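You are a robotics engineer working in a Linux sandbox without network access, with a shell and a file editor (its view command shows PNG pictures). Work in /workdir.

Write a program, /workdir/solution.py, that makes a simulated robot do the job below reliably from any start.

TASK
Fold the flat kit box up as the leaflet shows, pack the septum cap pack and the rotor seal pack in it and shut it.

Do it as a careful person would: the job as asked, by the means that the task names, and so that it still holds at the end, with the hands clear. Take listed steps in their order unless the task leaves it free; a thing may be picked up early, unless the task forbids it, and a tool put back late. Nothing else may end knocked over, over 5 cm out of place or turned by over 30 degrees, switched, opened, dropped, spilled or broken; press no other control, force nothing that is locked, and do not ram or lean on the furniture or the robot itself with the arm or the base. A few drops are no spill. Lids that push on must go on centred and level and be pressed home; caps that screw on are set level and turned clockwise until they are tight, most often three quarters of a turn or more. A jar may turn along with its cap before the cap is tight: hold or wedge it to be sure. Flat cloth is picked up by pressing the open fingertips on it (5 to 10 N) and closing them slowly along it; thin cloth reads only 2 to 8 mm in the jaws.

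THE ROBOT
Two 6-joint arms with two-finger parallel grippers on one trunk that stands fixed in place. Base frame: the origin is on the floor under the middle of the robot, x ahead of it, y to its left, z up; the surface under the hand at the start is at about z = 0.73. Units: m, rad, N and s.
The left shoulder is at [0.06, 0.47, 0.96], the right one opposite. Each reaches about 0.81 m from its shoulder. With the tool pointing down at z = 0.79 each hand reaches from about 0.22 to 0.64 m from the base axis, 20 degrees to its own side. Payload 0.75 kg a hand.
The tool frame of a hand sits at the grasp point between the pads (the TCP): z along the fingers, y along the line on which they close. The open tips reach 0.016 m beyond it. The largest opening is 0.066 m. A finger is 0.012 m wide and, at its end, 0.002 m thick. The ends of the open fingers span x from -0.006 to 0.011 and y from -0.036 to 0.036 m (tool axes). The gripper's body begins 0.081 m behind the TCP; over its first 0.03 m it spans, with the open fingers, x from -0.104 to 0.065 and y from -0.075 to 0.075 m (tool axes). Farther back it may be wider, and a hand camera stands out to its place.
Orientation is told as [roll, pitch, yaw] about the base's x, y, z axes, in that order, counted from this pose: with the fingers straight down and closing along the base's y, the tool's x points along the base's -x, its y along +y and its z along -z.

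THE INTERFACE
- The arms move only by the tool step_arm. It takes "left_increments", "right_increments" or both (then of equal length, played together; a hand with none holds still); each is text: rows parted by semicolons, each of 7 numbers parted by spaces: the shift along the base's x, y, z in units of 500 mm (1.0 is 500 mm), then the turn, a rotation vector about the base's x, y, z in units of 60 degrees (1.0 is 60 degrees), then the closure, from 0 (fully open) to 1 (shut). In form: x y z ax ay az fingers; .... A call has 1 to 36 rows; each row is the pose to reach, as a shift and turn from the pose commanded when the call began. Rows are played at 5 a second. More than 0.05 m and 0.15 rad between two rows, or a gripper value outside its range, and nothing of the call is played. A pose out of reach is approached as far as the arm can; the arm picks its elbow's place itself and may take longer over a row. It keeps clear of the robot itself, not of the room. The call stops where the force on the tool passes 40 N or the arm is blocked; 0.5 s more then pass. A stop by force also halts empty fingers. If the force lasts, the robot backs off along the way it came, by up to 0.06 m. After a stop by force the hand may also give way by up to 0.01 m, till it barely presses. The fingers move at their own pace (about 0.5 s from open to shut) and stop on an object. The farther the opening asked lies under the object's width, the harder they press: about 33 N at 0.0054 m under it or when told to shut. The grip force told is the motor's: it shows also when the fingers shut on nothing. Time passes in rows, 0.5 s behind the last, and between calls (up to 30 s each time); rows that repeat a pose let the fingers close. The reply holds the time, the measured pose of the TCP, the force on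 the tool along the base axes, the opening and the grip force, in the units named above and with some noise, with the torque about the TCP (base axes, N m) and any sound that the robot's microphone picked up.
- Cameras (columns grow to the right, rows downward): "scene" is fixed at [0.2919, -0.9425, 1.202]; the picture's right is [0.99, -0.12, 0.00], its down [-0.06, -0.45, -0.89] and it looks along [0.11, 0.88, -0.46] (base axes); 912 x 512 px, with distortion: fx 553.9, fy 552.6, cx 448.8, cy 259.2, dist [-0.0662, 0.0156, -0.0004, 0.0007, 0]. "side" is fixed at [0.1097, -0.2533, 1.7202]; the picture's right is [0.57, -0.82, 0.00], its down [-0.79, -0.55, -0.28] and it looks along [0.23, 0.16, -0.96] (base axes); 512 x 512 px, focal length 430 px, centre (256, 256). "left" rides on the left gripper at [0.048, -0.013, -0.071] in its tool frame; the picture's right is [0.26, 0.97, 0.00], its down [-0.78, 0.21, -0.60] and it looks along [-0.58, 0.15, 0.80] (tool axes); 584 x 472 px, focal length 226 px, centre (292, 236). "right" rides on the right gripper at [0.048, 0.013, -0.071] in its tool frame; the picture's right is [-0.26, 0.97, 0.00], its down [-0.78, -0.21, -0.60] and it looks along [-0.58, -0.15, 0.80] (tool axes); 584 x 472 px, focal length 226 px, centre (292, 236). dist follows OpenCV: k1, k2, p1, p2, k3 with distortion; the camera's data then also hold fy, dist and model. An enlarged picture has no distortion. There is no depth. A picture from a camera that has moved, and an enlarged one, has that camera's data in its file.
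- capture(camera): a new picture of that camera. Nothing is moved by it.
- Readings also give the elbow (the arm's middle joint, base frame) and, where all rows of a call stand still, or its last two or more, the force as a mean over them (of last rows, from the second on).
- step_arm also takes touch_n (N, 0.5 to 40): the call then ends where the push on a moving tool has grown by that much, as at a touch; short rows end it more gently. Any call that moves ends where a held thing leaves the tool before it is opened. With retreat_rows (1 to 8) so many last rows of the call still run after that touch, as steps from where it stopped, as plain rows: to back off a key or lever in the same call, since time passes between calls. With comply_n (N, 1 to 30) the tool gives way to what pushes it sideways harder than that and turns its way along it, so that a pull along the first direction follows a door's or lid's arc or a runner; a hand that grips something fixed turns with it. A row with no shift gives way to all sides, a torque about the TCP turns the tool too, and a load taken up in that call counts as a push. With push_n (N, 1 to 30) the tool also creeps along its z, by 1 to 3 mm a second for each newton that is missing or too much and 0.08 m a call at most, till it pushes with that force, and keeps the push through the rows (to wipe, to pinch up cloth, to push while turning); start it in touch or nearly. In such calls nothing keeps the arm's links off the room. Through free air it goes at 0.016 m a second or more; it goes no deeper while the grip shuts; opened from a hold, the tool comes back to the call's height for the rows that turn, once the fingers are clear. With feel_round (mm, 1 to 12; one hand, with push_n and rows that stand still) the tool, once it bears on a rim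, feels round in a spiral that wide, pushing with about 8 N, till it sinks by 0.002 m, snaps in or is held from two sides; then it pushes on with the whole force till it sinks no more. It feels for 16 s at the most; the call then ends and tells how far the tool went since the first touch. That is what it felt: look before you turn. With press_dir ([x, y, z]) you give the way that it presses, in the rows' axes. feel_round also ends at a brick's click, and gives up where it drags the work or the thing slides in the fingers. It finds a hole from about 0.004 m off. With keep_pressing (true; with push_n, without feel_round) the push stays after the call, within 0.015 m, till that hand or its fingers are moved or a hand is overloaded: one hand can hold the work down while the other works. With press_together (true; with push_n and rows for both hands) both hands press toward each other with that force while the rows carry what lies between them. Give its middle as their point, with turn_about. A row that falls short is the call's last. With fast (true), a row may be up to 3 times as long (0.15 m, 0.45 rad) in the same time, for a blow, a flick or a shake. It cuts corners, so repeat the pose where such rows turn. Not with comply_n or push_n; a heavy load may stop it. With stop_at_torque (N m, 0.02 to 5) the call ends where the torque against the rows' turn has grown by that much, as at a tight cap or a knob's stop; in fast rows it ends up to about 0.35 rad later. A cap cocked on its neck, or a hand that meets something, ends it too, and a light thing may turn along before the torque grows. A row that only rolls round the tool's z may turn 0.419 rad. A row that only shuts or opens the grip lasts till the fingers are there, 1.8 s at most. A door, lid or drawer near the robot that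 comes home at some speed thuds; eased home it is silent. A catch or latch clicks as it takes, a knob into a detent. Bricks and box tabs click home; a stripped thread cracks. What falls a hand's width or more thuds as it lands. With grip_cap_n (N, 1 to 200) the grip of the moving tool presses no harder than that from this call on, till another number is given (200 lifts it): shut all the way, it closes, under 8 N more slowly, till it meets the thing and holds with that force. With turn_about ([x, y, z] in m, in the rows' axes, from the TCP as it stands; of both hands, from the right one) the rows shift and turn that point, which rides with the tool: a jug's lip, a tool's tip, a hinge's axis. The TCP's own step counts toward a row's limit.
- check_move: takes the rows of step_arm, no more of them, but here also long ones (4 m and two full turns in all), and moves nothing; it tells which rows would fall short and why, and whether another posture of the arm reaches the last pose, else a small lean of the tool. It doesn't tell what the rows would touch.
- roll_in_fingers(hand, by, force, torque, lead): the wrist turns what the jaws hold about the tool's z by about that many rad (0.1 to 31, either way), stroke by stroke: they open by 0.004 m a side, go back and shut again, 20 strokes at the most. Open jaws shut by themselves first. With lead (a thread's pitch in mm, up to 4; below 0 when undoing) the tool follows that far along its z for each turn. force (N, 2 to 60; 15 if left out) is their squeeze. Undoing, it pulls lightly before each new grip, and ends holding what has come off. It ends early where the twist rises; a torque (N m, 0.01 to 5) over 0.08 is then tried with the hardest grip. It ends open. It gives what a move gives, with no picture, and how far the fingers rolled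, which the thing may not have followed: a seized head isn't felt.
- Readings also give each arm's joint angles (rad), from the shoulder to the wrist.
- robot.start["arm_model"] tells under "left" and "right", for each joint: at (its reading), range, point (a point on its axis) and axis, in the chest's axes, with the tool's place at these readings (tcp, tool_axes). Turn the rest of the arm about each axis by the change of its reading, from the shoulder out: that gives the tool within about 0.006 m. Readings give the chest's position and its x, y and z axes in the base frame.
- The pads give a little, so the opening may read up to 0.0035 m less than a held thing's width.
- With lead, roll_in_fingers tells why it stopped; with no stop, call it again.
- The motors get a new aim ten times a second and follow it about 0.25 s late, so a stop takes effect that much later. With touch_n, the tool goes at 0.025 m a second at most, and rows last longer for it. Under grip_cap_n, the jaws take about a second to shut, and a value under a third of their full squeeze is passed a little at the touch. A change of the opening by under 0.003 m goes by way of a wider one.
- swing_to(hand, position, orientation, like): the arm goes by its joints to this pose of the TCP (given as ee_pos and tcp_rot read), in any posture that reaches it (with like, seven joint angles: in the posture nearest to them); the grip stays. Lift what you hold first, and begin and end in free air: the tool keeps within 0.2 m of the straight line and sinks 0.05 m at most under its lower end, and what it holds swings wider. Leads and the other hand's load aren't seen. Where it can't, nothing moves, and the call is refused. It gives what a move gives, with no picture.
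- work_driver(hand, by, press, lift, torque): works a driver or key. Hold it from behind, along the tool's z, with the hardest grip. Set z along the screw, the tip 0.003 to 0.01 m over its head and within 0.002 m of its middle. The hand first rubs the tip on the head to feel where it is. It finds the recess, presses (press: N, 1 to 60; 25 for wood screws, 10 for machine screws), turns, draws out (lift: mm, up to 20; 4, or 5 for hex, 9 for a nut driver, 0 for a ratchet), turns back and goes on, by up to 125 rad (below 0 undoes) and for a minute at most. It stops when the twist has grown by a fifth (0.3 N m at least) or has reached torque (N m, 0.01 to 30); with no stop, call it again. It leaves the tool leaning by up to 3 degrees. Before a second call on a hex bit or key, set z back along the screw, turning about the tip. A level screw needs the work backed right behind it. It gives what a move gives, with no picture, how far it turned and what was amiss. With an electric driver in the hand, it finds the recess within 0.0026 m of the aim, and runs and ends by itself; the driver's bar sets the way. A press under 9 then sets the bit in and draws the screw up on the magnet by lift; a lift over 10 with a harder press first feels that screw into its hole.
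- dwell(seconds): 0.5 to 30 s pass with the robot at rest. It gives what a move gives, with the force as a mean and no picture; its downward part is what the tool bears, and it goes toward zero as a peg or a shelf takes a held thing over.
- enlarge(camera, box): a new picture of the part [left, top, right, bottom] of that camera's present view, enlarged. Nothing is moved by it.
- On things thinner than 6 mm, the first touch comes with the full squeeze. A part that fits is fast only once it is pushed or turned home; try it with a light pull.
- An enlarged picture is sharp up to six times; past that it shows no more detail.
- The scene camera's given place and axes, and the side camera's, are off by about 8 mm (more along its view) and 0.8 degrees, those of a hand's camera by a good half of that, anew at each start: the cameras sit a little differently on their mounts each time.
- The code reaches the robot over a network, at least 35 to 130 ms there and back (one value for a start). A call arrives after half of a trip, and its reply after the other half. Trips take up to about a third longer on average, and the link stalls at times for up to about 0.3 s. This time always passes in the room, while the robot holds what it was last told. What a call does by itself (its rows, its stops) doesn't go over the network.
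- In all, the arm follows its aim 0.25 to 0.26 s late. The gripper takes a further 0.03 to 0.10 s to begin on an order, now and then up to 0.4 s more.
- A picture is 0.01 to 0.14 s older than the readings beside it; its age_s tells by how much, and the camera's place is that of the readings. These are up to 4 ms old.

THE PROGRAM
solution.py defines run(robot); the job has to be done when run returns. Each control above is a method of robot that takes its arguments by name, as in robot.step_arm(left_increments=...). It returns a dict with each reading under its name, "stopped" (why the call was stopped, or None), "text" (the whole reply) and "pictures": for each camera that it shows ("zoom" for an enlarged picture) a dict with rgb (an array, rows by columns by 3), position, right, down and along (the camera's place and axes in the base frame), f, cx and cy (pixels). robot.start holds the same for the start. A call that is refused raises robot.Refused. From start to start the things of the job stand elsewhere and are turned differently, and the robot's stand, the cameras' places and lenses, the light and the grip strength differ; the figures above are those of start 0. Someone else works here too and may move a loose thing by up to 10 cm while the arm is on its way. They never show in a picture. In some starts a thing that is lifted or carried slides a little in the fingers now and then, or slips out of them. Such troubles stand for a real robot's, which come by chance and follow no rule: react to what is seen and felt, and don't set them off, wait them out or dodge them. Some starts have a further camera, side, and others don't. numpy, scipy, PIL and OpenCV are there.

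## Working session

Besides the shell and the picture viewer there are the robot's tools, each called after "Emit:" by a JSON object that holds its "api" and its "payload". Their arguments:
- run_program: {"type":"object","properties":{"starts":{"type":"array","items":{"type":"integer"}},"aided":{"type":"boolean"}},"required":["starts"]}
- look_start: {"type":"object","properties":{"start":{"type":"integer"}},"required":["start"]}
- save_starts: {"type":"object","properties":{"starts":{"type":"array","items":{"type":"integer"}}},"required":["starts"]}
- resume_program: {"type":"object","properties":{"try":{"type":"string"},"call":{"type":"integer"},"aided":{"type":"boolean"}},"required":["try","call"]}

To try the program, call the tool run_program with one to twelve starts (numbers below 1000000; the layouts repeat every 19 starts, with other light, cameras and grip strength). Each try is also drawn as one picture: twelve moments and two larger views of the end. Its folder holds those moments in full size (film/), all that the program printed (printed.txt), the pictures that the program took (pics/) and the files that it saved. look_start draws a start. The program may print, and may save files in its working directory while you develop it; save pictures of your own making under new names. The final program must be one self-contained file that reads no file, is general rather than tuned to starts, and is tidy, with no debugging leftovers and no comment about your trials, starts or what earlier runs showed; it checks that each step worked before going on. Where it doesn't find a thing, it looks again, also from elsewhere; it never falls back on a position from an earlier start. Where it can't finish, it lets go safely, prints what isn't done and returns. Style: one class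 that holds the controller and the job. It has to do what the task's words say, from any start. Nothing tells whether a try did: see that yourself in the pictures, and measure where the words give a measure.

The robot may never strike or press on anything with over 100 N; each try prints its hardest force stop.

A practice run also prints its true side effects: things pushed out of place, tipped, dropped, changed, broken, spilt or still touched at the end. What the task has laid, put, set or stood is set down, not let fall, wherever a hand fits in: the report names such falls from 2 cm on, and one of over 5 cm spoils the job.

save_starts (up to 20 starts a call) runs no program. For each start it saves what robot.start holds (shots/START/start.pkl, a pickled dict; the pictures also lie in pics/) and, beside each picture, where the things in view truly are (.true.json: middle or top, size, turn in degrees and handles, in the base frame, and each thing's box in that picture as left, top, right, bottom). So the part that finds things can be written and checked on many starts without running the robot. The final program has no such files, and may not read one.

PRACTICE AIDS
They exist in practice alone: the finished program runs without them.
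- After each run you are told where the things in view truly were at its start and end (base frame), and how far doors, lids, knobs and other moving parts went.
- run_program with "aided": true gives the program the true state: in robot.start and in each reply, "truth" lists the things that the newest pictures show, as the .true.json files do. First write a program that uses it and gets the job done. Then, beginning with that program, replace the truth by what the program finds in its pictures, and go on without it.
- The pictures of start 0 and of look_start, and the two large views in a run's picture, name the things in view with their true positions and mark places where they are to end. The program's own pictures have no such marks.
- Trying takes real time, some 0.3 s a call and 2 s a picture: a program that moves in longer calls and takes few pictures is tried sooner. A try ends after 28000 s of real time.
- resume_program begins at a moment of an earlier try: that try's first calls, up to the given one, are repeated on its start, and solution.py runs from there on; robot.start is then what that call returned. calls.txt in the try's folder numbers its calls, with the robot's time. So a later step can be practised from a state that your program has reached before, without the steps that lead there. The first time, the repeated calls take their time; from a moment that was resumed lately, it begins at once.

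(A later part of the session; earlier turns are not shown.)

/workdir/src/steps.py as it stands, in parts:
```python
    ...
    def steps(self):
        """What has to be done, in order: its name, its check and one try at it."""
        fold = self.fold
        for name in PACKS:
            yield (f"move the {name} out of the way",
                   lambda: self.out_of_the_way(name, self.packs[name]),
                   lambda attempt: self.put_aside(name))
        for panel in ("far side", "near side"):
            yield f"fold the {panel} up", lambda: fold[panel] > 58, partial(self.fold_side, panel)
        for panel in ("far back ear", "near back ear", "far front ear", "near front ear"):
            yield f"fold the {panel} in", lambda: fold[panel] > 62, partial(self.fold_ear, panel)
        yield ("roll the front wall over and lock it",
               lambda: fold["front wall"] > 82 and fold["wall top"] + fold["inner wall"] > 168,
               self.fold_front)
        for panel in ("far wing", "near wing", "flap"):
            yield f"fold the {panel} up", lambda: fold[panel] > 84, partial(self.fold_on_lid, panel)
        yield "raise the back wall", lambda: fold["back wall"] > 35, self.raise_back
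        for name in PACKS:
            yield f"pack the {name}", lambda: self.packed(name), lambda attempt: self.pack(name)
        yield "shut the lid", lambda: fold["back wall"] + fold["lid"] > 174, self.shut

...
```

```bash
cd /workdir; for d in runs/051_*; do echo == $d; cut -c1-130 $d/log.txt | sed 's/fold the //; s/roll the front wall over and lock it/front/; s/move the //; s/ out of the way//' ; done
```

```text
== runs/051_start1
right 8 [-2 -4  3  7 -6 14 -5 -2 -1 -9  2  1  1 -1 -3  8  6]
   TEXT 22 left hand out of reach, approached as far as the arm can: row 9 (row 9: the arm would meet the robot's body; short by 0
== runs/051_start10
right 8 [-20   4  -1  44 -45  -6  -7  -4   4   3   3   0 -10  -1  -1   5   0]
left 8 [ -3  -8   0  -2  41  21  -5   8   3 -11   5  -1   7  -1   1  -2  10]
41 t=75 survey:  [459. -98.  21.]
51 t=95 septum cap pack:  [459. -98.  21.]
63 t=112 far side up:  [376. -70.   6.]
74 t=129 far side up: fs=3 [371. -74.   5.]
86 t=144 far side up:  [359. -70.   2.]
97 t=161 far side up: fs=19 [346. -74.   1.]
109 t=181 far side up: fs=74 [345. -74.   1.]
122 t=199 near side up:  [399. -71.  -4.]
133 t=214 near side up: ns=18 [403. -69.  -5.]
145 t=233 near side up: ns=72 [404. -69.  -4.]
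157 t=249 far back ear in:  [360. -44.  -4.]
170 t=279 far back ear in: fbe=80 [360. -44.  -4.]
181 t=294 near back ear in:  [343. -40.  -2.]
195 t=331 near back ear in: nbe=80 [344. -41.  -2.]
208 t=363 far front ear in: ffe=79 [344. -41.  -2.]
220 t=395 near front ear in: nfe=79 [344. -41.  -2.]
230 t=413 front: top=2 in=7 [344. -41.  -2.]
241 t=433 front: top=7 in=32 [345. -41.  -2.]
   TEXT 248 stopped in row 1 (left hand): the force on the tool passed its limit at 40 N (the readings are from after the stop); t
   FAIL RuntimeError: stopped in row 1 (left hand): the force on the tool passed its limit at 40 N (the read ['fold_front', 'insis
261 t=464 front: front=52 in=40 [345. -41.  -2.]
   TEXT 269 stopped in row 1 (left hand): the force on the tool passed its limit at 40 N (the readings are from after the stop); t
   FAIL RuntimeError: stopped in row 1 (left hand): the force on the tool passed its limit at 40 N (the read ['fold_front', 'insis
282 t=498 front: front=54 [346. -42.  -2.]
   TEXT 291 stopped in row 1 (left hand): the force on the tool passed its limit at 42 N (the readings are from after the stop); t
   FAIL RuntimeError: stopped in row 1 (left hand): the force on the tool passed its limit at 42 N (the read ['fold_front', 'insis
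304 t=532 front:  [347. -41.  -3.]
   TEXT 312 stopped in row 1 (left hand): the force on the tool passed its limit at 40 N (the readings are from after the stop); t
   FAIL RuntimeError: stopped in row 1 (left hand): the force on the tool passed its limit at 40 N (the read ['fold_front', 'insis
325 t=565 front:  [349. -42.  -3.]
NOT DONE front
341 t=586 far wing up: front=50 [368.  28.   3.]
352 t=603 far wing up: fw=4 [371.  26.   3.]
365 t=619 far wing up:  [363.  36.   2.]
376 t=635 far wing up: fw=21 [357.  35.  -0.]
388 t=658 far wing up: fw=96 [357.  35.  -1.]
   TEXT 393 stopped in row 5 (right hand): the force on the tool passed its limit at 40 N (the readings are from after the stop); 
   FAIL RuntimeError: stopped in row 5 (right hand): the force on the tool passed its limit at 40 N (the rea ['fold_on_lid', 'slid
406 t=685 near wing up:  [380.  36.   1.]
417 t=699 near wing up: nw=18 [384.  39.   1.]
430 t=722 near wing up: nw=93 [384.  39.   2.]
447 t=742 flap up:  [362.  34.   3.]
458 t=762 flap up: flap=18 [364.  39.   3.]
471 t=788 flap up: flap=94 [364.  41.   2.]
485 t=806 raise the back wall:  [380.  35.   1.]
496 t=824 raise the back wall: front=24 back=7 lid=24 fs=79 ffe=62 nw=90 [381.  36.   1.]
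506 t=845 raise the back wall: front=46 back=-1 lid=32 fs=70 ffe=76 ns=70 [366.  76.  -3.]
516 t=868 raise the back wall: in=42 back=33 lid=36 flap=87 ffe=78 fw=90 ns=69 [359.  96. -11.]
525 t=888 raise the back wall: front=54 in=45 back=38 fs=75 ns=72 nw=80 [364. 107. -10.]
535 t=907 pack the septum cap pack: front=43 in=39 back=35 lid=34 fs=64 [353.  86.   4.]
545 t=925 pack the rotor seal pack:  [356.  86.   5.]
   TEXT 551 stopped in row 1 (right hand): the force on the tool passed its limit at 40 N (the readings are from after the stop); 
   FAIL RuntimeError: stopped in row 1 (right hand): the force on the tool passed its limit at 40 N (the rea ['shut', 'insist', 'm
564 t=957 shut the lid: front=41 back=39 lid=36 flap=32 fs=75 ffe=73 fw=92 nw=74 [364. 165.  -0.]
577 t=984 shut the lid: front=39 flap=50 ffe=69 [401. 275. -24.]
NOT DONE shut the lid
ALL DONE
== runs/051_start2
right 8 [  0  -1   5 -13  -5 -51   0   4   0   8   7  -2  -2   1  -1   1  -2]
left 8 [ 20   2   0 -46 -80  43  -4   6  10  -1   7  -2 -15   1   0   4  -2]
41 t=78 survey:  [ 344. -124.    6.]
51 t=94 septum cap pack:  [ 344. -124.    6.]
61 t=112 rotor seal pack:  [ 344. -124.    6.]
78 t=133 far side up:  [363. -87.   3.]
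89 t=149 far side up: fs=17 [358. -90.   3.]
102 t=166 far side up:  [357. -79.   0.]
114 t=186 far side up: fs=70 [356. -80.  -1.]
   TEXT 119 stopped in row 5 (right hand): the force on the tool passed its limit at 40 N (the readings are from after the stop); 
   FAIL RuntimeError: stopped in row 5 (right hand): the force on the tool passed its limit at 40 N (the rea ['fold_side', 'slide_
132 t=214 near side up:  [386. -75.  -3.]
146 t=231 near side up:  [403. -72.  -5.]
157 t=246 near side up: ns=18 [408. -69.  -5.]
169 t=264 near side up: ns=73 [410. -70.  -5.]
181 t=281 far back ear in:  [368. -48.  -8.]
194 t=311 far back ear in: fbe=79 [369. -49.  -8.]
207 t=328 near back ear in:  [346. -43.  -5.]
221 t=365 near back ear in: nbe=79 [346. -43.  -4.]
   FAIL RuntimeError: out of reach ['fold_ear', 'move', 'play', 'play', 'rows', 'solve']
238 t=394 far front ear in:  [342. -51.  -4.]
   FAIL RuntimeError: out of reach ['fold_ear', 'move', 'play', 'play', 'rows', 'solve']
255 t=422 far front ear in:  [342. -55.  -5.]
266 t=436 far front ear in:  [338. -44.  -1.]
279 t=468 far front ear in: ffe=82 [339. -42.  -1.]
291 t=500 near front ear in: nfe=80 [339. -42.  -1.]
301 t=521 front: in=5 nfe=72 [340. -41.  -1.]
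312 t=541 front: top=7 in=31 [341. -42.  -1.]
   TEXT 319 stopped in row 1 (left hand): the force on the tool passed its limit at 40 N (the readings are from after the stop); t
   FAIL RuntimeError: stopped in row 1 (left hand): the force on the tool passed its limit at 40 N (the read ['fold_front', 'insis
332 t=571 front: front=53 in=37 nfe=80 [340. -42.  -1.]
   TEXT 341 stopped in row 1 (left hand): the force on the tool passed its limit at 40 N (the readings are from after the stop); t
   FAIL RuntimeError: stopped in row 1 (left hand): the force on the tool passed its limit at 40 N (the read ['fold_front', 'insis
354 t=607 front:  [341. -42.  -2.]
   TEXT 362 stopped in row 1 (left hand): the force on the tool passed its limit at 40 N (the readings are from after the stop); t
   FAIL RuntimeError: stopped in row 1 (left hand): the force on the tool passed its limit at 40 N (the read ['fold_front', 'insis
375 t=641 front:  [341. -42.  -2.]
   TEXT 383 stopped in row 1 (left hand): the force on the tool passed its limit at 40 N (the readings are from after the stop); t
   FAIL RuntimeError: stopped in row 1 (left hand): the force on the tool passed its limit at 40 N (the read ['fold_front', 'insis
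396 t=674 front:  [343. -41.  -2.]
NOT DONE front
   TEXT 397 stopped in row 12 (left hand): the force on the tool passed its limit at 40 N (the readings are from after the stop); 
   FAIL RuntimeError: stopped in row 12 (left hand): the force on the tool passed its limit at 40 N (the rea ['fold_on_lid', 'slid
410 t=693 far wing up:  [343. -41.  -2.]
   TEXT 415 stopped in row 3 (right hand): the force on the tool passed its limit at 40 N (the readings are from after the stop); 
   FAIL RuntimeError: stopped in row 3 (right hand): the force on the tool passed its limit at 40 N (the rea ['fold_on_lid', 'slid
428 t=719 far wing up:  [346. -34.  -0.]
   TEXT 433 stopped in row 3 (right hand): the force on the tool passed its limit at 40 N (the readings are from after the stop); 
   FAIL RuntimeError: stopped in row 3 (right hand): the force on the tool passed its limit at 40 N (the rea ['fold_on_lid', 'slid
446 t=746 far wing up:  [347. -30.   0.]
463 t=766 far wing up: front=51 [370.  28.   3.]
474 t=782 far wing up: fw=14 [368.  27.   1.]
491 t=802 far wing up:  [367.  29.   2.]
502 t=825 far wing up: fw=91 [367.  29.   2.]
519 t=846 near wing up:  [388.  37.   1.]
530 t=861 near wing up: nw=19 [391.  38.   1.]
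   FAIL RuntimeError: out of reach ['fold_on_lid', 'hold', 'leaning']
543 t=877 near wing up:  [391.  38.   1.]
   FAIL RuntimeError: out of reach ['fold_on_lid', 'hold', 'leaning']
556 t=893 near wing up:  [391.  38.   1.]
   FAIL RuntimeError: out of reach ['fold_on_lid', 'hold', 'leaning']
569 t=909 near wing up:  [391.  38.   1.]
   FAIL RuntimeError: out of reach ['fold_on_lid', 'hold', 'leaning']
582 t=926 near wing up:  [391.  38.   1.]
   FAIL RuntimeError: out of reach ['fold_on_lid', 'hold', 'leaning']
595 t=942 near wing up:  [391.  38.   1.]
NOT DONE near wing up
608 t=958 flap up:  [373.  38.  -0.]
619 t=978 flap up: flap=18 [374.  40.  -0.]
632 t=1004 flap up: flap=95 [374.  40.  -0.]
643 t=1024 raise the back wall: front=2 fs=92 ffe=68 [388.  31.   3.]
652 t=1038 raise the back wall:  [388.  31.   3.]
661 t=1052 raise the back wall:  [388.  31.   3.]
670 t=1067 raise the back wall:  [388.  31.   3.]
679 t=1082 raise the back wall: ffe=67 [388.  31.   3.]
688 t=1097 raise the back wall:  [389.  31.   3.]
NOT DONE raise the back wall
698 t=1115 pack the septum cap pack: front=18 fs=70 [390.  40.   8.]
708 t=1134 pack the rotor seal pack:  [390.  40.   8.]
   TEXT 712 stopped in row 2 (right hand): the force on the tool passed its limit at 44 N (the readings are from after the stop); 
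   FAIL RuntimeError: stopped in row 2 (right hand): the force on the tool passed its limit at 44 N (the rea ['shut', 'sweep_lid',
725 t=1160 shut the lid: flap=25 fs=68 ffe=64 [392.  30.   9.]
   TEXT 728 stopped in row 20 (right hand): the force on the tool passed its limit at 41 N (the readings are from after the stop);
   FAIL RuntimeError: stopped in row 20 (right hand): the force on the tool passed its limit at 41 N (the re ['shut', 'sweep_lid',
741 t=1186 shut the lid:  [392.  36.   9.]
NOT DONE shut the lid
ALL DONE
== runs/051_start3
right 8 [-22   2   6  69   1  -8  -2   0   0   3  -3   0   2  -4   0   8  -3]
left 8 [-3 -4  4 -3  2 40  1 -2 -2 -7  0 -1  0  0  3  0  4]
41 t=76 survey:  [ 435. -110.   22.]
51 t=96 septum cap pack:  [ 435. -110.   22.]
63 t=114 far side up:  [372. -75.   7.]
74 t=131 far side up: fs=7 [369. -78.   6.]
86 t=146 far side up:  [358. -68.   3.]
97 t=167 far side up: fs=68 [357. -69.   2.]
110 t=186 near side up:  [395. -72.  -4.]
121 t=201 near side up: ns=12 [398. -70.  -4.]
134 t=222 near side up: ns=74 [400. -70.  -4.]
146 t=239 far back ear in:  [367. -47.  -6.]
159 t=269 far back ear in: fbe=79 [368. -48.  -6.]
170 t=284 near back ear in:  [349. -43.  -3.]
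184 t=321 near back ear in: nbe=79 [350. -45.  -3.]
197 t=354 far front ear in: ffe=79 [350. -44.  -3.]
209 t=370 near front ear in:  [345. -43.  -2.]
223 t=407 near front ear in: nfe=80 [346. -42.  -3.]
   TEXT 227 stopped in row 11 (left hand): the force on the tool passed its limit at 40 N (the readings are from after the stop); 
   FAIL RuntimeError: stopped in row 11 (left hand): the force on the tool passed its limit at 40 N (the rea ['fold_front', 'creas
240 t=436 front: in=10 [346. -43.  -3.]
253 t=462 front: top=4 in=30 [347. -43.  -3.]
   TEXT 260 stopped in row 1 (left hand): the force on the tool passed its limit at 40 N (the readings are from after the stop); t
   FAIL RuntimeError: stopped in row 1 (left hand): the force on the tool passed its limit at 40 N (the read ['fold_front', 'insis
273 t=493 front: front=54 in=36 [347. -43.  -3.]
   TEXT 281 stopped in row 1 (left hand): the force on the tool passed its limit at 40 N (the readings are from after the stop); t
   FAIL RuntimeError: stopped in row 1 (left hand): the force on the tool passed its limit at 40 N (the read ['fold_front', 'insis
294 t=528 front:  [348. -43.  -4.]
   TEXT 301 stopped in row 6 (left hand): the force on the tool passed its limit at 40 N (the readings are from after the stop); t
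   FAIL RuntimeError: stopped in row 6 (left hand): the force on the tool passed its limit at 40 N (the read ['fold_front', 'move'
314 t=562 front: front=56 ns=72 [349. -43.  -4.]
   TEXT 322 stopped in row 1 (left hand): the force on the tool passed its limit at 40 N (the readings are from after the stop); t
   FAIL RuntimeError: stopped in row 1 (left hand): the force on the tool passed its limit at 40 N (the read ['fold_front', 'insis
335 t=596 front: top=6 [352. -43.  -5.]
NOT DONE front
   TEXT 340 stopped in row 4 (right hand): the force on the tool passed its limit at 40 N (the readings are from after the stop); 
   FAIL RuntimeError: stopped in row 4 (right hand): the force on the tool passed its limit at 40 N (the rea ['fold_on_lid', 'slid
353 t=624 far wing up: front=54 [355. -31.  -2.]
   TEXT 361 stopped in row 2 (left hand): the force on the tool passed its limit at 40 N (the readings are from after the stop); t
   FAIL RuntimeError: stopped in row 2 (left hand): the force on the tool passed its limit at 40 N (the read ['fold_on_lid', 'slid
374 t=654 far wing up: front=52 [371.  32.  -0.]
385 t=671 far wing up:  [371.  30.  -1.]
397 t=686 far wing up:  [369.  34.  -0.]
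408 t=704 far wing up: fw=5 [368.  32.  -2.]
419 t=721 far wing up: fw=21 [362.  32.  -6.]
431 t=736 far wing up:  [366.  40.  -2.]
441 t=758 far wing up: fw=91 [367.  40.  -3.]
453 t=775 near wing up:  [390.  35.  -1.]
464 t=790 near wing up:  [387.  35.  -1.]
475 t=805 near wing up: nw=19 [389.  37.  -1.]
488 t=828 near wing up: nw=94 [388.  39.  -1.]
502 t=846 flap up:  [370.  39.  -0.]
513 t=867 flap up: flap=18 [372.  45.   0.]
526 t=894 flap up: flap=95 [373.  45.   0.]
537 t=915 raise the back wall: front=28 back=10 lid=21 fs=86 ffe=77 nw=89 [381.  42.  -2.]
547 t=938 raise the back wall: front=50 back=-1 lid=33 fs=69 [391. 122.  -7.]
   TEXT 550 heard: thud
557 t=963 raise the back wall: fs=67 fbe=58 fw=77 [411. 237. -17.]
   FAIL RuntimeError: out of reach ['raise_back', 'sweep_lid', 'move', 'play', 'play', 'rows', 'solve']
571 t=988 raise the back wall:  [415. 238. -15.]
   FAIL RuntimeError: out of reach ['raise_back', 'sweep_lid', 'move', 'play', 'play', 'rows', 'solve']
587 t=1019 raise the back wall: front=22 in=71 lid=31 [413. 203. -26.]
   TEXT 590 right hand out of reach, approached as far as the arm can: row 36 (row 36: joint 4 at its end (1 is at the shoulder); 
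   FAIL RuntimeError: out of reach ['raise_back', 'sweep_lid', 'travel', 'move', 'play', 'play']
603 t=1052 raise the back wall: front=14 fs=69 ffe=62 [423. 195. -31.]
NOT DONE raise the back wall
611 t=1073 pack the septum cap pack:  [423. 195. -31.]
619 t=1095 pack the septum cap pack:  [423. 195. -31.]
627 t=1116 pack the septum cap pack:  [423. 195. -31.]
635 t=1137 pack the septum cap pack:  [423. 195. -31.]
643 t=1159 pack the septum cap pack:  [423. 195. -31.]
651 t=1181 pack the septum cap pack:  [423. 195. -31.]
NOT DONE pack the septum cap pack
661 t=1200 pack the rotor seal pack:  [425. 193. -31.]
   TEXT 664 right hand out of reach, approached as far as the arm can: row 30 (row 30: the arm would meet the robot's body; short 
   FAIL RuntimeError: out of reach ['shut', 'sweep_lid', 'travel', 'move', 'play', 'play']
677 t=1230 shut the lid:  [425. 193. -31.]
   TEXT 680 right hand out of reach, approached as far as the arm can: row 30 (row 30: the arm would meet the robot's body; short 
   FAIL RuntimeError: out of reach ['shut', 'sweep_lid', 'travel', 'move', 'play', 'play']
693 t=1261 shut the lid:  [425. 193. -31.]
NOT DONE shut the lid
ALL DONE
== runs/051_start6
right 8 [  5  -1   9 -31 -33  22   2   5   3  -6  -2   0  -5   3   1   3   1]
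left 8 [-8  1  7 31  8  0 -1 -2 -5 -1  5  0  6  2  3 -4  3]
41 t=74 survey:  [ 450. -219.    8.]
51 t=93 septum cap pack:  [ 450. -219.    8.]
64 t=109 rotor seal pack:  [ 450. -219.    8.]
73 t=124 rotor seal pack:  [ 450. -219.    8.]
83 t=146 rotor seal pack:  [ 450. -219.    8.]
   TEXT 89 stopped in row 2 (left hand): the force on the tool passed its limit at 40 N (the readings are from after the stop); th
   FAIL RuntimeError: stopped in row 2 (left hand): the force on the tool passed its limit at 40 N (the read ['fold_side', 'slide_
102 t=175 far side up:  [369. -89.   1.]
114 t=192 far side up:  [356. -75.   0.]
125 t=207 far side up:  [353. -78.  -0.]
136 t=224 far side up: fs=17 [348. -81.  -1.]
146 t=242 far side up: fs=69 [348. -83.  -1.]
   TEXT 151 stopped in row 4 (right hand): the force on the tool passed its limit at 40 N (the readings are from after the stop); 
   FAIL RuntimeError: stopped in row 4 (right hand): the force on the tool passed its limit at 40 N (the rea ['fold_side', 'slide_
164 t=270 near side up:  [365. -82.  -2.]
   TEXT 169 stopped in row 5 (right hand): the force on the tool passed its limit at 40 N (the readings are from after the stop); 
   FAIL RuntimeError: stopped in row 5 (right hand): the force on the tool passed its limit at 40 N (the rea ['fold_side', 'slide_
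182 t=296 near side up:  [384. -79.  -2.]
195 t=312 near side up:  [403. -71.  -5.]
206 t=326 near side up: ns=18 [409. -67.  -6.]
218 t=345 near side up: ns=74 [411. -69.  -5.]
   TEXT 225 stopped in row 2 (left hand): the force on the tool passed its limit at 40 N (the readings are from after the stop); t
   FAIL RuntimeError: stopped in row 2 (left hand): the force on the tool passed its limit at 40 N (the read ['fold_ear', 'slide_b
238 t=374 far back ear in:  [365. -51.  -8.]
250 t=389 far back ear in:  [353. -46.  -6.]
263 t=421 far back ear in: fbe=80 [352. -47.  -6.]
280 t=441 near back ear in:  [341. -40.  -0.]
294 t=478 near back ear in: nbe=79 [341. -40.  -0.]
   TEXT 297 stopped in row 5 (right hand): the force on the tool passed its limit at 48 N (the readings are from after the stop); 
   FAIL RuntimeError: stopped in row 5 (right hand): the force on the tool passed its limit at 48 N (the rea ['fold_ear', 'travel'
310 t=501 far front ear in:  [342. -40.  -0.]
323 t=533 far front ear in: ffe=82 [343. -39.  -1.]
335 t=564 near front ear in: nfe=79 [344. -39.  -1.]
345 t=582 front: in=9 [344. -38.  -1.]
356 t=602 front: top=4 in=34 [345. -39.  -1.]
   TEXT 358 stopped in row 24 (left hand): the force on the tool passed its limit at 40 N (the readings are from after the stop); 
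   FAIL RuntimeError: stopped in row 24 (left hand): the force on the tool passed its limit at 40 N (the rea ['fold_front', 'move'
371 t=627 front: front=14 in=46 [360. -49.  -3.]
382 t=641 front: front=8 top=2 in=43 [341. -47.  -2.]
406 t=679 front: front=51 top=0 in=22 fs=64 ns=67 [342. -46.  -2.]
   TEXT 414 stopped in row 2 (left hand): the force on the tool passed its limit at 44 N (the readings are from after the stop); t
   FAIL RuntimeError: stopped in row 2 (left hand): the force on the tool passed its limit at 44 N (the read ['fold_front', 'move'
427 t=709 front: front=57 top=2 in=27 fs=68 ns=69 [343. -46.  -2.]
   TEXT 436 stopped in row 1 (left hand): the force on the tool passed its limit at 40 N (the readings are from after the stop); t
   FAIL RuntimeError: stopped in row 1 (left hand): the force on the tool passed its limit at 40 N (the read ['fold_front', 'insis
449 t=744 front:  [345. -45.  -3.]
NOT DONE front
   TEXT 455 stopped in row 2 (right hand): the force on the tool passed its limit at 40 N (the readings are from after the stop); 
   FAIL RuntimeError: stopped in row 2 (right hand): the force on the tool passed its limit at 40 N (the rea ['fold_on_lid', 'slid
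468 t=773 far wing up: front=53 [365.  28.   1.]
479 t=790 far wing up:  [362.  27.   2.]
490 t=807 far wing up:  [362.  28.   1.]
501 t=823 far wing up: fw=6 [363.  26.  -1.]
515 t=839 far wing up:  [364.  36.   0.]
528 t=864 far wing up: fw=95 [364.  35.  -0.]
541 t=881 near wing up:  [389.  38.   1.]
   TEXT 546 stopped in row 11 (right hand): the force on the tool passed its limit at 40 N (the readings are from after the stop);
   FAIL RuntimeError: stopped in row 11 (right hand): the force on the tool passed its limit at 40 N (the re ['fold_on_lid', 'crea
559 t=908 near wing up: nw=16 [392.  41.   2.]
572 t=930 near wing up: nw=96 [395.  45.   2.]
   TEXT 582 stopped in row 1 (left hand): the force on the tool passed its limit at 40 N (the readings are from after the stop); t
   FAIL RuntimeError: stopped in row 1 (left hand): the force on the tool passed its limit at 40 N (the read ['fold_on_lid', 'slid
595 t=962 flap up:  [363.  39.   1.]
606 t=982 flap up: flap=18 [365.  43.   1.]
619 t=1008 flap up: flap=95 [365.  46.   1.]
632 t=1025 raise the back wall:  [380.  37.  -1.]
643 t=1044 raise the back wall: front=31 in=23 back=6 lid=23 fs=84 ffe=76 nw=89 [388.  35.  -3.]
   TEXT 647 heard: thud
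653 t=1066 raise the back wall: front=45 back=-2 lid=21 fs=70 ffe=80 [391.  95.  -6.]
663 t=1090 raise the back wall: front=47 lid=23 fbe=64 [417. 236.  -9.]
   FAIL RuntimeError: out of reach ['raise_back', 'sweep_lid', 'move', 'play', 'play', 'rows', 'solve']
677 t=1113 raise the back wall:  [417. 236.  -9.]
   FAIL RuntimeError: out of reach ['raise_back', 'sweep_lid', 'move', 'play', 'play', 'rows', 'solve']
693 t=1141 raise the back wall: front=45 ffe=69 [419. 239.  -9.]
   FAIL RuntimeError: out of reach ['raise_back', 'sweep_lid', 'move', 'play', 'play', 'rows', 'solve']
709 t=1169 raise the back wall: in=22 fs=68 ffe=67 [420. 243.  -9.]
NOT DONE raise the back wall
719 t=1197 pack the septum cap pack:  [421. 243.  -9.]
   TEXT 721 left hand out of reach, approached as far as the arm can: row 9 (row 9: the arm would meet the other arm; short by 0.0
   FAIL RuntimeError: out of reach ['<lambda>', 'pack', 'carry', 'travel', 'move', 'play', 'play']
   TEXT 728 right hand out of reach, approached as far as the arm can: row 1 (row 1: the arm is stretched; short by 0.009 m and 0.
734 t=1225 pack the septum cap pack:  [421. 243.  -9.]
   TEXT 736 left hand out of reach, approached as far as the arm can: row 10 (row 10: the arm would meet the other arm; short by 0
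   FAIL RuntimeError: out of reach ['<lambda>', 'pack', 'carry', 'travel', 'move', 'play', 'play']
   TEXT 743 right hand out of reach, approached as far as the arm can: row 1 (row 1: the arm is stretched; short by 0.005 m and 0.
749 t=1253 pack the septum cap pack:  [421. 243.  -9.]
   TEXT 751 left hand out of reach, approached as far as the arm can: row 9 (row 9: the arm would meet the other arm; short by 0.0
   FAIL RuntimeError: out of reach ['<lambda>', 'pack', 'carry', 'travel', 'move', 'play', 'play']
   TEXT 758 right hand out of reach, approached as far as the arm can: row 1 (row 1: the arm is stretched; short by 0.019 m and 0.
764 t=1281 pack the septum cap pack:  [421. 243.  -9.]
   TEXT 766 left hand out of reach, approached as far as the arm can: row 9 (row 9: the arm would meet the other arm; short by 0.0
   FAIL RuntimeError: out of reach ['<lambda>', 'pack', 'carry', 'travel', 'move', 'play', 'play']
   TEXT 773 right hand out of reach, approached as far as the arm can: row 1 (row 1: joint 2 at its end (1 is at the shoulder); sh
779 t=1309 pack the septum cap pack:  [421. 243.  -9.]
   TEXT 781 left hand out of reach, approached as far as the arm can: row 9 (row 9: the arm would meet the other arm; short by 0.0
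   FAIL RuntimeError: out of reach ['<lambda>', 'pack', 'carry', 'travel', 'move', 'play', 'play']
   TEXT 788 right hand out of reach, approached as far as the arm can: row 1 (row 1: the arm is stretched; short by 0.01 m and 0.0
794 t=1337 pack the septum cap pack:  [421. 243.  -9.]
NOT DONE pack the septum cap pack
804 t=1354 pack the rotor seal pack: fs=54 fbe=70 nbe=77 [404. 252. -15.]
814 t=1368 pack the rotor seal pack:  [403. 252. -15.]
   FAIL RuntimeError: out of reach ['shut', 'sweep_lid', 'move', 'play', 'play', 'rows', 'solve']
830 t=1398 shut the lid:  [403. 252. -15.]
   FAIL RuntimeError: out of reach ['shut', 'sweep_lid', 'move', 'play', 'play', 'rows', 'solve']
846 t=1427 shut the lid:  [403. 252. -15.]
NOT DONE shut the lid
ALL DONE
== runs/051_start8
right 8 [-21 -11  -1  64  56  -6   1   0   4   6  -1   0   9  -2  -2   4   9]
left 8 [ 10   4  -2 -26 -20  18  -4  -2   5  -5  -7   0  -3  -1   0   0   0]
```

```bash
cd /workdir; for s in 10 2 3; do echo == $s; grep -n -A14 -m1 -E "^# .* front.*top=[47] in=3|^# .*roll.*top=[47] in=3" runs/051_start$s/trace.txt | cut -c1-170; done; echo; grep -B12 -m1 -E "^# .*roll.*top=[47] in=3" runs/051_start10/trace.txt | cut -c1-170; ls runs/051_start10 runs/051_start10/film
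```

```text
== 10
165:# 241 t=433 roll the front wall over and lock it: top=7 in=32 [345. -41.  -2.]
166-242 fold_front/travel l at[ 0 176 25] e[0 1 -1] dR[0.3 0.5 0. ] F5 w0.2/0.0 g26 box[0 0 -1] 
167-243 fold_front l at[0 54 45] e[7 0 3] dR[-0.5 -0.6 0.7] F14 w50.8/49.9 g3 box[0 0 -1] front=92 top=11 in=65 ffe=104 nfe=106
168-244 fold_front/insist l at[0 54 45] e[6 -1 4] dR[-0.6 -0.5 0.9] F9 w50.7/49.9 g2 box[0 0 -1] 
169-245 fold_front/insist l at[0 54 45] e[6 -1 3] dR[-0.4 -0.  1.1] F7 w50.8/49.9 g1 box[0 0 -1] 
170-246 fold_front l at[0 55 36] e[6 -4 16] dR[-1.2 -0.3 1.1] F23 w40.0/38.8 g7 box[0 0 -1] front=95 ffe=109 ns=76 nfe=111
171-247 fold_front/insist l at[0 55 36] e[5 -4 14] dR[-1.1 -0.5 0.7] F35 w40.8/38.8 g7 box[0 0 -1] top=13 in=68
172-#    TEXT 248 stopped in row 1 (left hand): the force on the tool passed its limit at 40 N (the readings are from after the stop); the commanded pose is now the mea
173-248 fold_front/insist l at[6 52 49] e[0 0 0] dR[0. 0. 0.] F8 w41.4/41.4 g3 box[0 0 -1] top=16 in=66 fs=77
174-#    FAIL RuntimeError: stopped in row 1 (left hand): the force on the tool passed its limit at 40 N (the read ['fold_front', 'insist', 'move', 'play', 'play']
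175-257 l at[ 0 205 116] e[1 0 1] dR[0. -0.1 -0. ] F10 w66.1/66.0 g0 r at[ 0 -115 116] e[0 1 1] dR[0.3 -0.2 0.3] F9 w65.9/66.0 g0 box[0 -1 0] front=52 top=7 in=40 fs=75 f
176-# 261 t=464 roll the front wall over and lock it: front=52 in=40 [345. -41.  -2.]
177-262 hold/travel r at[ 0 -100  16] e[1 -1 -1] dR[-0.7 -0.2 -0. ] F9 w65.9/66.0 g0 box[0 -1 0] 
178-263 fold_front/hold r at[ 0 -100  7] e[2 0 -2] dR[-0.4 -0.3 -0.7] F27 w65.9/66.0 g1 box[0 0 -1] 
179-264 fold_front/travel l at[ 0 114 83] e[-2 1 -2] dR[0.1 0.2 0.1] F4 w0.1/0.0 g25 box[0 0 -1] 
== 2
206:# 312 t=541 roll the front wall over and lock it: top=7 in=31 [341. -42.  -1.]
207-313 fold_front/travel l at[ 0 176 24] e[1 1 1] dR[0.4 0.1 -0.1] F4 w0.0/0.0 g16 box[0 0 -1] 
208-314 fold_front l at[0 54 45] e[5 -2 4] dR[-0.5 -0.5 0.4] F14 w51.1/49.9 g3 box[0 0 -1] front=92 top=14 in=61 fs=72 ffe=110 nfe=111
209-315 fold_front/insist l at[0 54 45] e[5 -3 4] dR[-0.7 -0.6 0.5] F9 w50.4/49.9 g1 box[0 0 -1] 
210-316 fold_front/insist l at[0 54 45] e[4 -2 3] dR[-0.5 0.2 1. ] F7 w51.2/49.9 g3 box[0 0 -1] 
211-317 fold_front l at[0 55 36] e[4 -4 15] dR[-1.1 -0.1 0.8] F20 w41.1/38.8 g4 box[0 0 -1] front=96 top=15 fs=74 ffe=117 ns=74 nfe=118
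212-318 fold_front/insist l at[0 55 36] e[5 -5 14] dR[-1.5 -0.9 0.1] F32 w42.0/38.8 g5 box[0 0 -1] top=17
213-#    TEXT 319 stopped in row 1 (left hand): the force on the tool passed its limit at 40 N (the readings are from after the stop); the commanded pose is now the mea
214-319 fold_front/insist l at[5 51 49] e[0 0 0] dR[0. 0. 0.] F2 w42.6/42.6 g1 box[0 0 -1] ffe=118
215-#    FAIL RuntimeError: stopped in row 1 (left hand): the force on the tool passed its limit at 40 N (the read ['fold_front', 'insist', 'move', 'play', 'play']
216-328 l at[ 0 205 116] e[0 -1 0] dR[-0. -0.4 -0.3] F9 w65.7/66.0 g0 r at[ 0 -115 116] e[-1 1 0] dR[0.1 0. -0. ] F9 w66.2/66.0 g0 box[-1 0 0] front=53 top=8 in=37 fs=70 
217-# 332 t=571 roll the front wall over and lock it: front=53 in=37 nfe=80 [340. -42.  -1.]
218-333 hold/travel r at[ 0 -100  16] e[0 -1 -2] dR[-0.3 0.1 -0.1] F9 w66.2/66.0 g0 box[0 0 0] 
219-334 fold_front/hold r at[ 0 -100  7] e[2 0 0] dR[-0.6 -0.4 -0.7] F33 w66.2/66.0 g0 box[1 0 -1] 
220-335 fold_front/travel l at[ 0 114 83] e[-1 2 -2] dR[0.3 0.3 -0.1] F4 w0.0/0.0 g16 box[1 0 -1] 
== 3
171:# 253 t=462 roll the front wall over and lock it: top=4 in=30 [347. -43.  -3.]
172-254 fold_front/travel l at[ 0 178 21] e[-2 2 -1] dR[0.6 0.4 0.3] F6 w0.1/0.0 g24 box[0 0 -1] 
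173-255 fold_front l at[0 54 45] e[4 -2 4] dR[-0.4 -0.9 -0.2] F19 w49.8/49.9 g1 box[0 0 -1] front=95 top=12 in=60 fs=71 ffe=114 nfe=108
174-256 fold_front/insist l at[0 54 45] e[5 -3 4] dR[-0.7 -0.6 0.4] F7 w49.9/49.9 g2 box[0 0 -1] nfe=113
175-257 fold_front/insist l at[0 54 45] e[4 -2 3] dR[-0.5 0.1 1. ] F8 w50.5/49.9 g2 box[0 0 -1] nfe=111
176-258 fold_front l at[0 55 36] e[5 -4 17] dR[-1.5 -0.3 1.3] F24 w40.1/38.8 g4 box[1 0 -1] in=64 fs=73 ffe=117 nfe=113
177-259 fold_front/insist l at[0 55 36] e[5 -5 16] dR[-1.3 -0.6 0.7] F36 w40.4/38.8 g5 box[1 0 -1] top=14
178-#    TEXT 260 stopped in row 1 (left hand): the force on the tool passed its limit at 40 N (the readings are from after the stop); the commanded pose is now the mea
179-260 fold_front/insist l at[6 51 51] e[0 0 0] dR[0. 0. 0.] F4 w41.6/41.6 g3 box[1 0 -1] ffe=119 nfe=118
180-#    FAIL RuntimeError: stopped in row 1 (left hand): the force on the tool passed its limit at 40 N (the read ['fold_front', 'insist', 'move', 'play', 'play']
181-269 l at[ 0 205 116] e[0 -1 -1] dR[0.2 0. -0.2] F6 w65.6/66.0 g0 r at[ 0 -115 116] e[1 2 1] dR[0.2 -0.3 0.1] F8 w66.0/66.0 g0 box[0 0 0] front=54 top=4 in=36 fs=69 ff
182-# 273 t=493 roll the front wall over and lock it: front=54 in=36 [347. -43.  -3.]
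183-274 hold/travel r at[ 0 -100  16] e[0 -1 -1] dR[-0.3 -0.4 -0. ] F9 w66.0/66.0 g0 box[0 0 0] 
184-275 fold_front/hold r at[ 0 -100  7] e[2 0 -1] dR[-0.5 -0.4 -0. ] F30 w65.8/66.0 g0 box[1 0 -1] 
185-276 fold_front/travel l at[ 0 116 83] e[-1 1 -1] dR[-0.1 -0.1 -0.2] F6 w0.0/0.0 g25 box[1 0 -1] 

223 fold_front/crease l at[ 0 142  2] e[-3 0 0] dR[1. 0.8 0.1] F21 w59.4/0.0 g6 box[0 0 -1] 
224 fold_front/crease l at[ 0 135 20] e[-2 -1 0] dR[-0.5 0.9 0.4] F36 w55.7/0.0 g5 box[0 0 -1] top=18 in=26
225 fold_front/crease l at[ 0 135 50] e[-2 0 1] dR[-0.1 0.7 -0.2] F21 w66.0/66.0 g0 box[0 0 -1] top=2 in=7
226 l at[ 0 205 116] e[-1 0 -1] dR[0.1 0.5 -0.1] F13 w66.0/66.0 g0 box[0 0 -1] 
# 230 t=413 roll the front wall over and lock it: top=2 in=7 [344. -41.  -2.]
231 turn_over/travel l at[ 0 145 12] e[-1 -1 1] dR[-0.2 0.2 -0.3] F5 w66.0/66.0 g0 box[0 0 -1] 
232 fold_front/turn_over l at[ 0 145  3] e[-2 0 1] dR[0.1 0.3 0.4] F15 w66.0/66.0 g0 box[0 0 -1] 
233 fold_front/turn_over l at[0 97 37] e[4 0 1] dR[0.1 -0.3 0.6] F18 w60.5/59.8 g2 box[1 0 -1] front=4 top=19 in=63
234 turn_over/insist l at[0 97 37] e[5 0 2] dR[0. -0.4 -0.2] F11 w60.5/59.8 g2 box[1 0 -1] 
235 turn_over/insist l at[0 97 37] e[4 0 0] dR[-0.1 -0.5 -0.1] F8 w60.6/59.8 g2 box[1 0 -1] front=3 in=66
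236 fold_front/turn_over l at[ 0 140 73] e[2 -1 0] dR[0.1 -0.  0.2] F8 w65.5/66.0 g0 box[1 0 -1] front=1 top=7 in=32
237 l at[ 0 205 116] e[0 0 -3] dR[0.2 0.5 0.3] F14 w65.5/66.0 g0 box[1 0 -1] 
# 241 t=433 roll the front wall over and lock it: top=7 in=32 [345. -41.  -2.]
runs/051_start10:
calls.txt
film
film.png
log.txt
looks.pkl
pics
printed.txt
solution.py
trace.txt

runs/051_start10/film:
00_0s.png
01_42s.png
02_81s.png
03_108s.png
04_153s.png
05_221s.png
06_319s.png
07_448s.png
08_624s.png
09_733s.png
10_858s.png
11_984s.png
```

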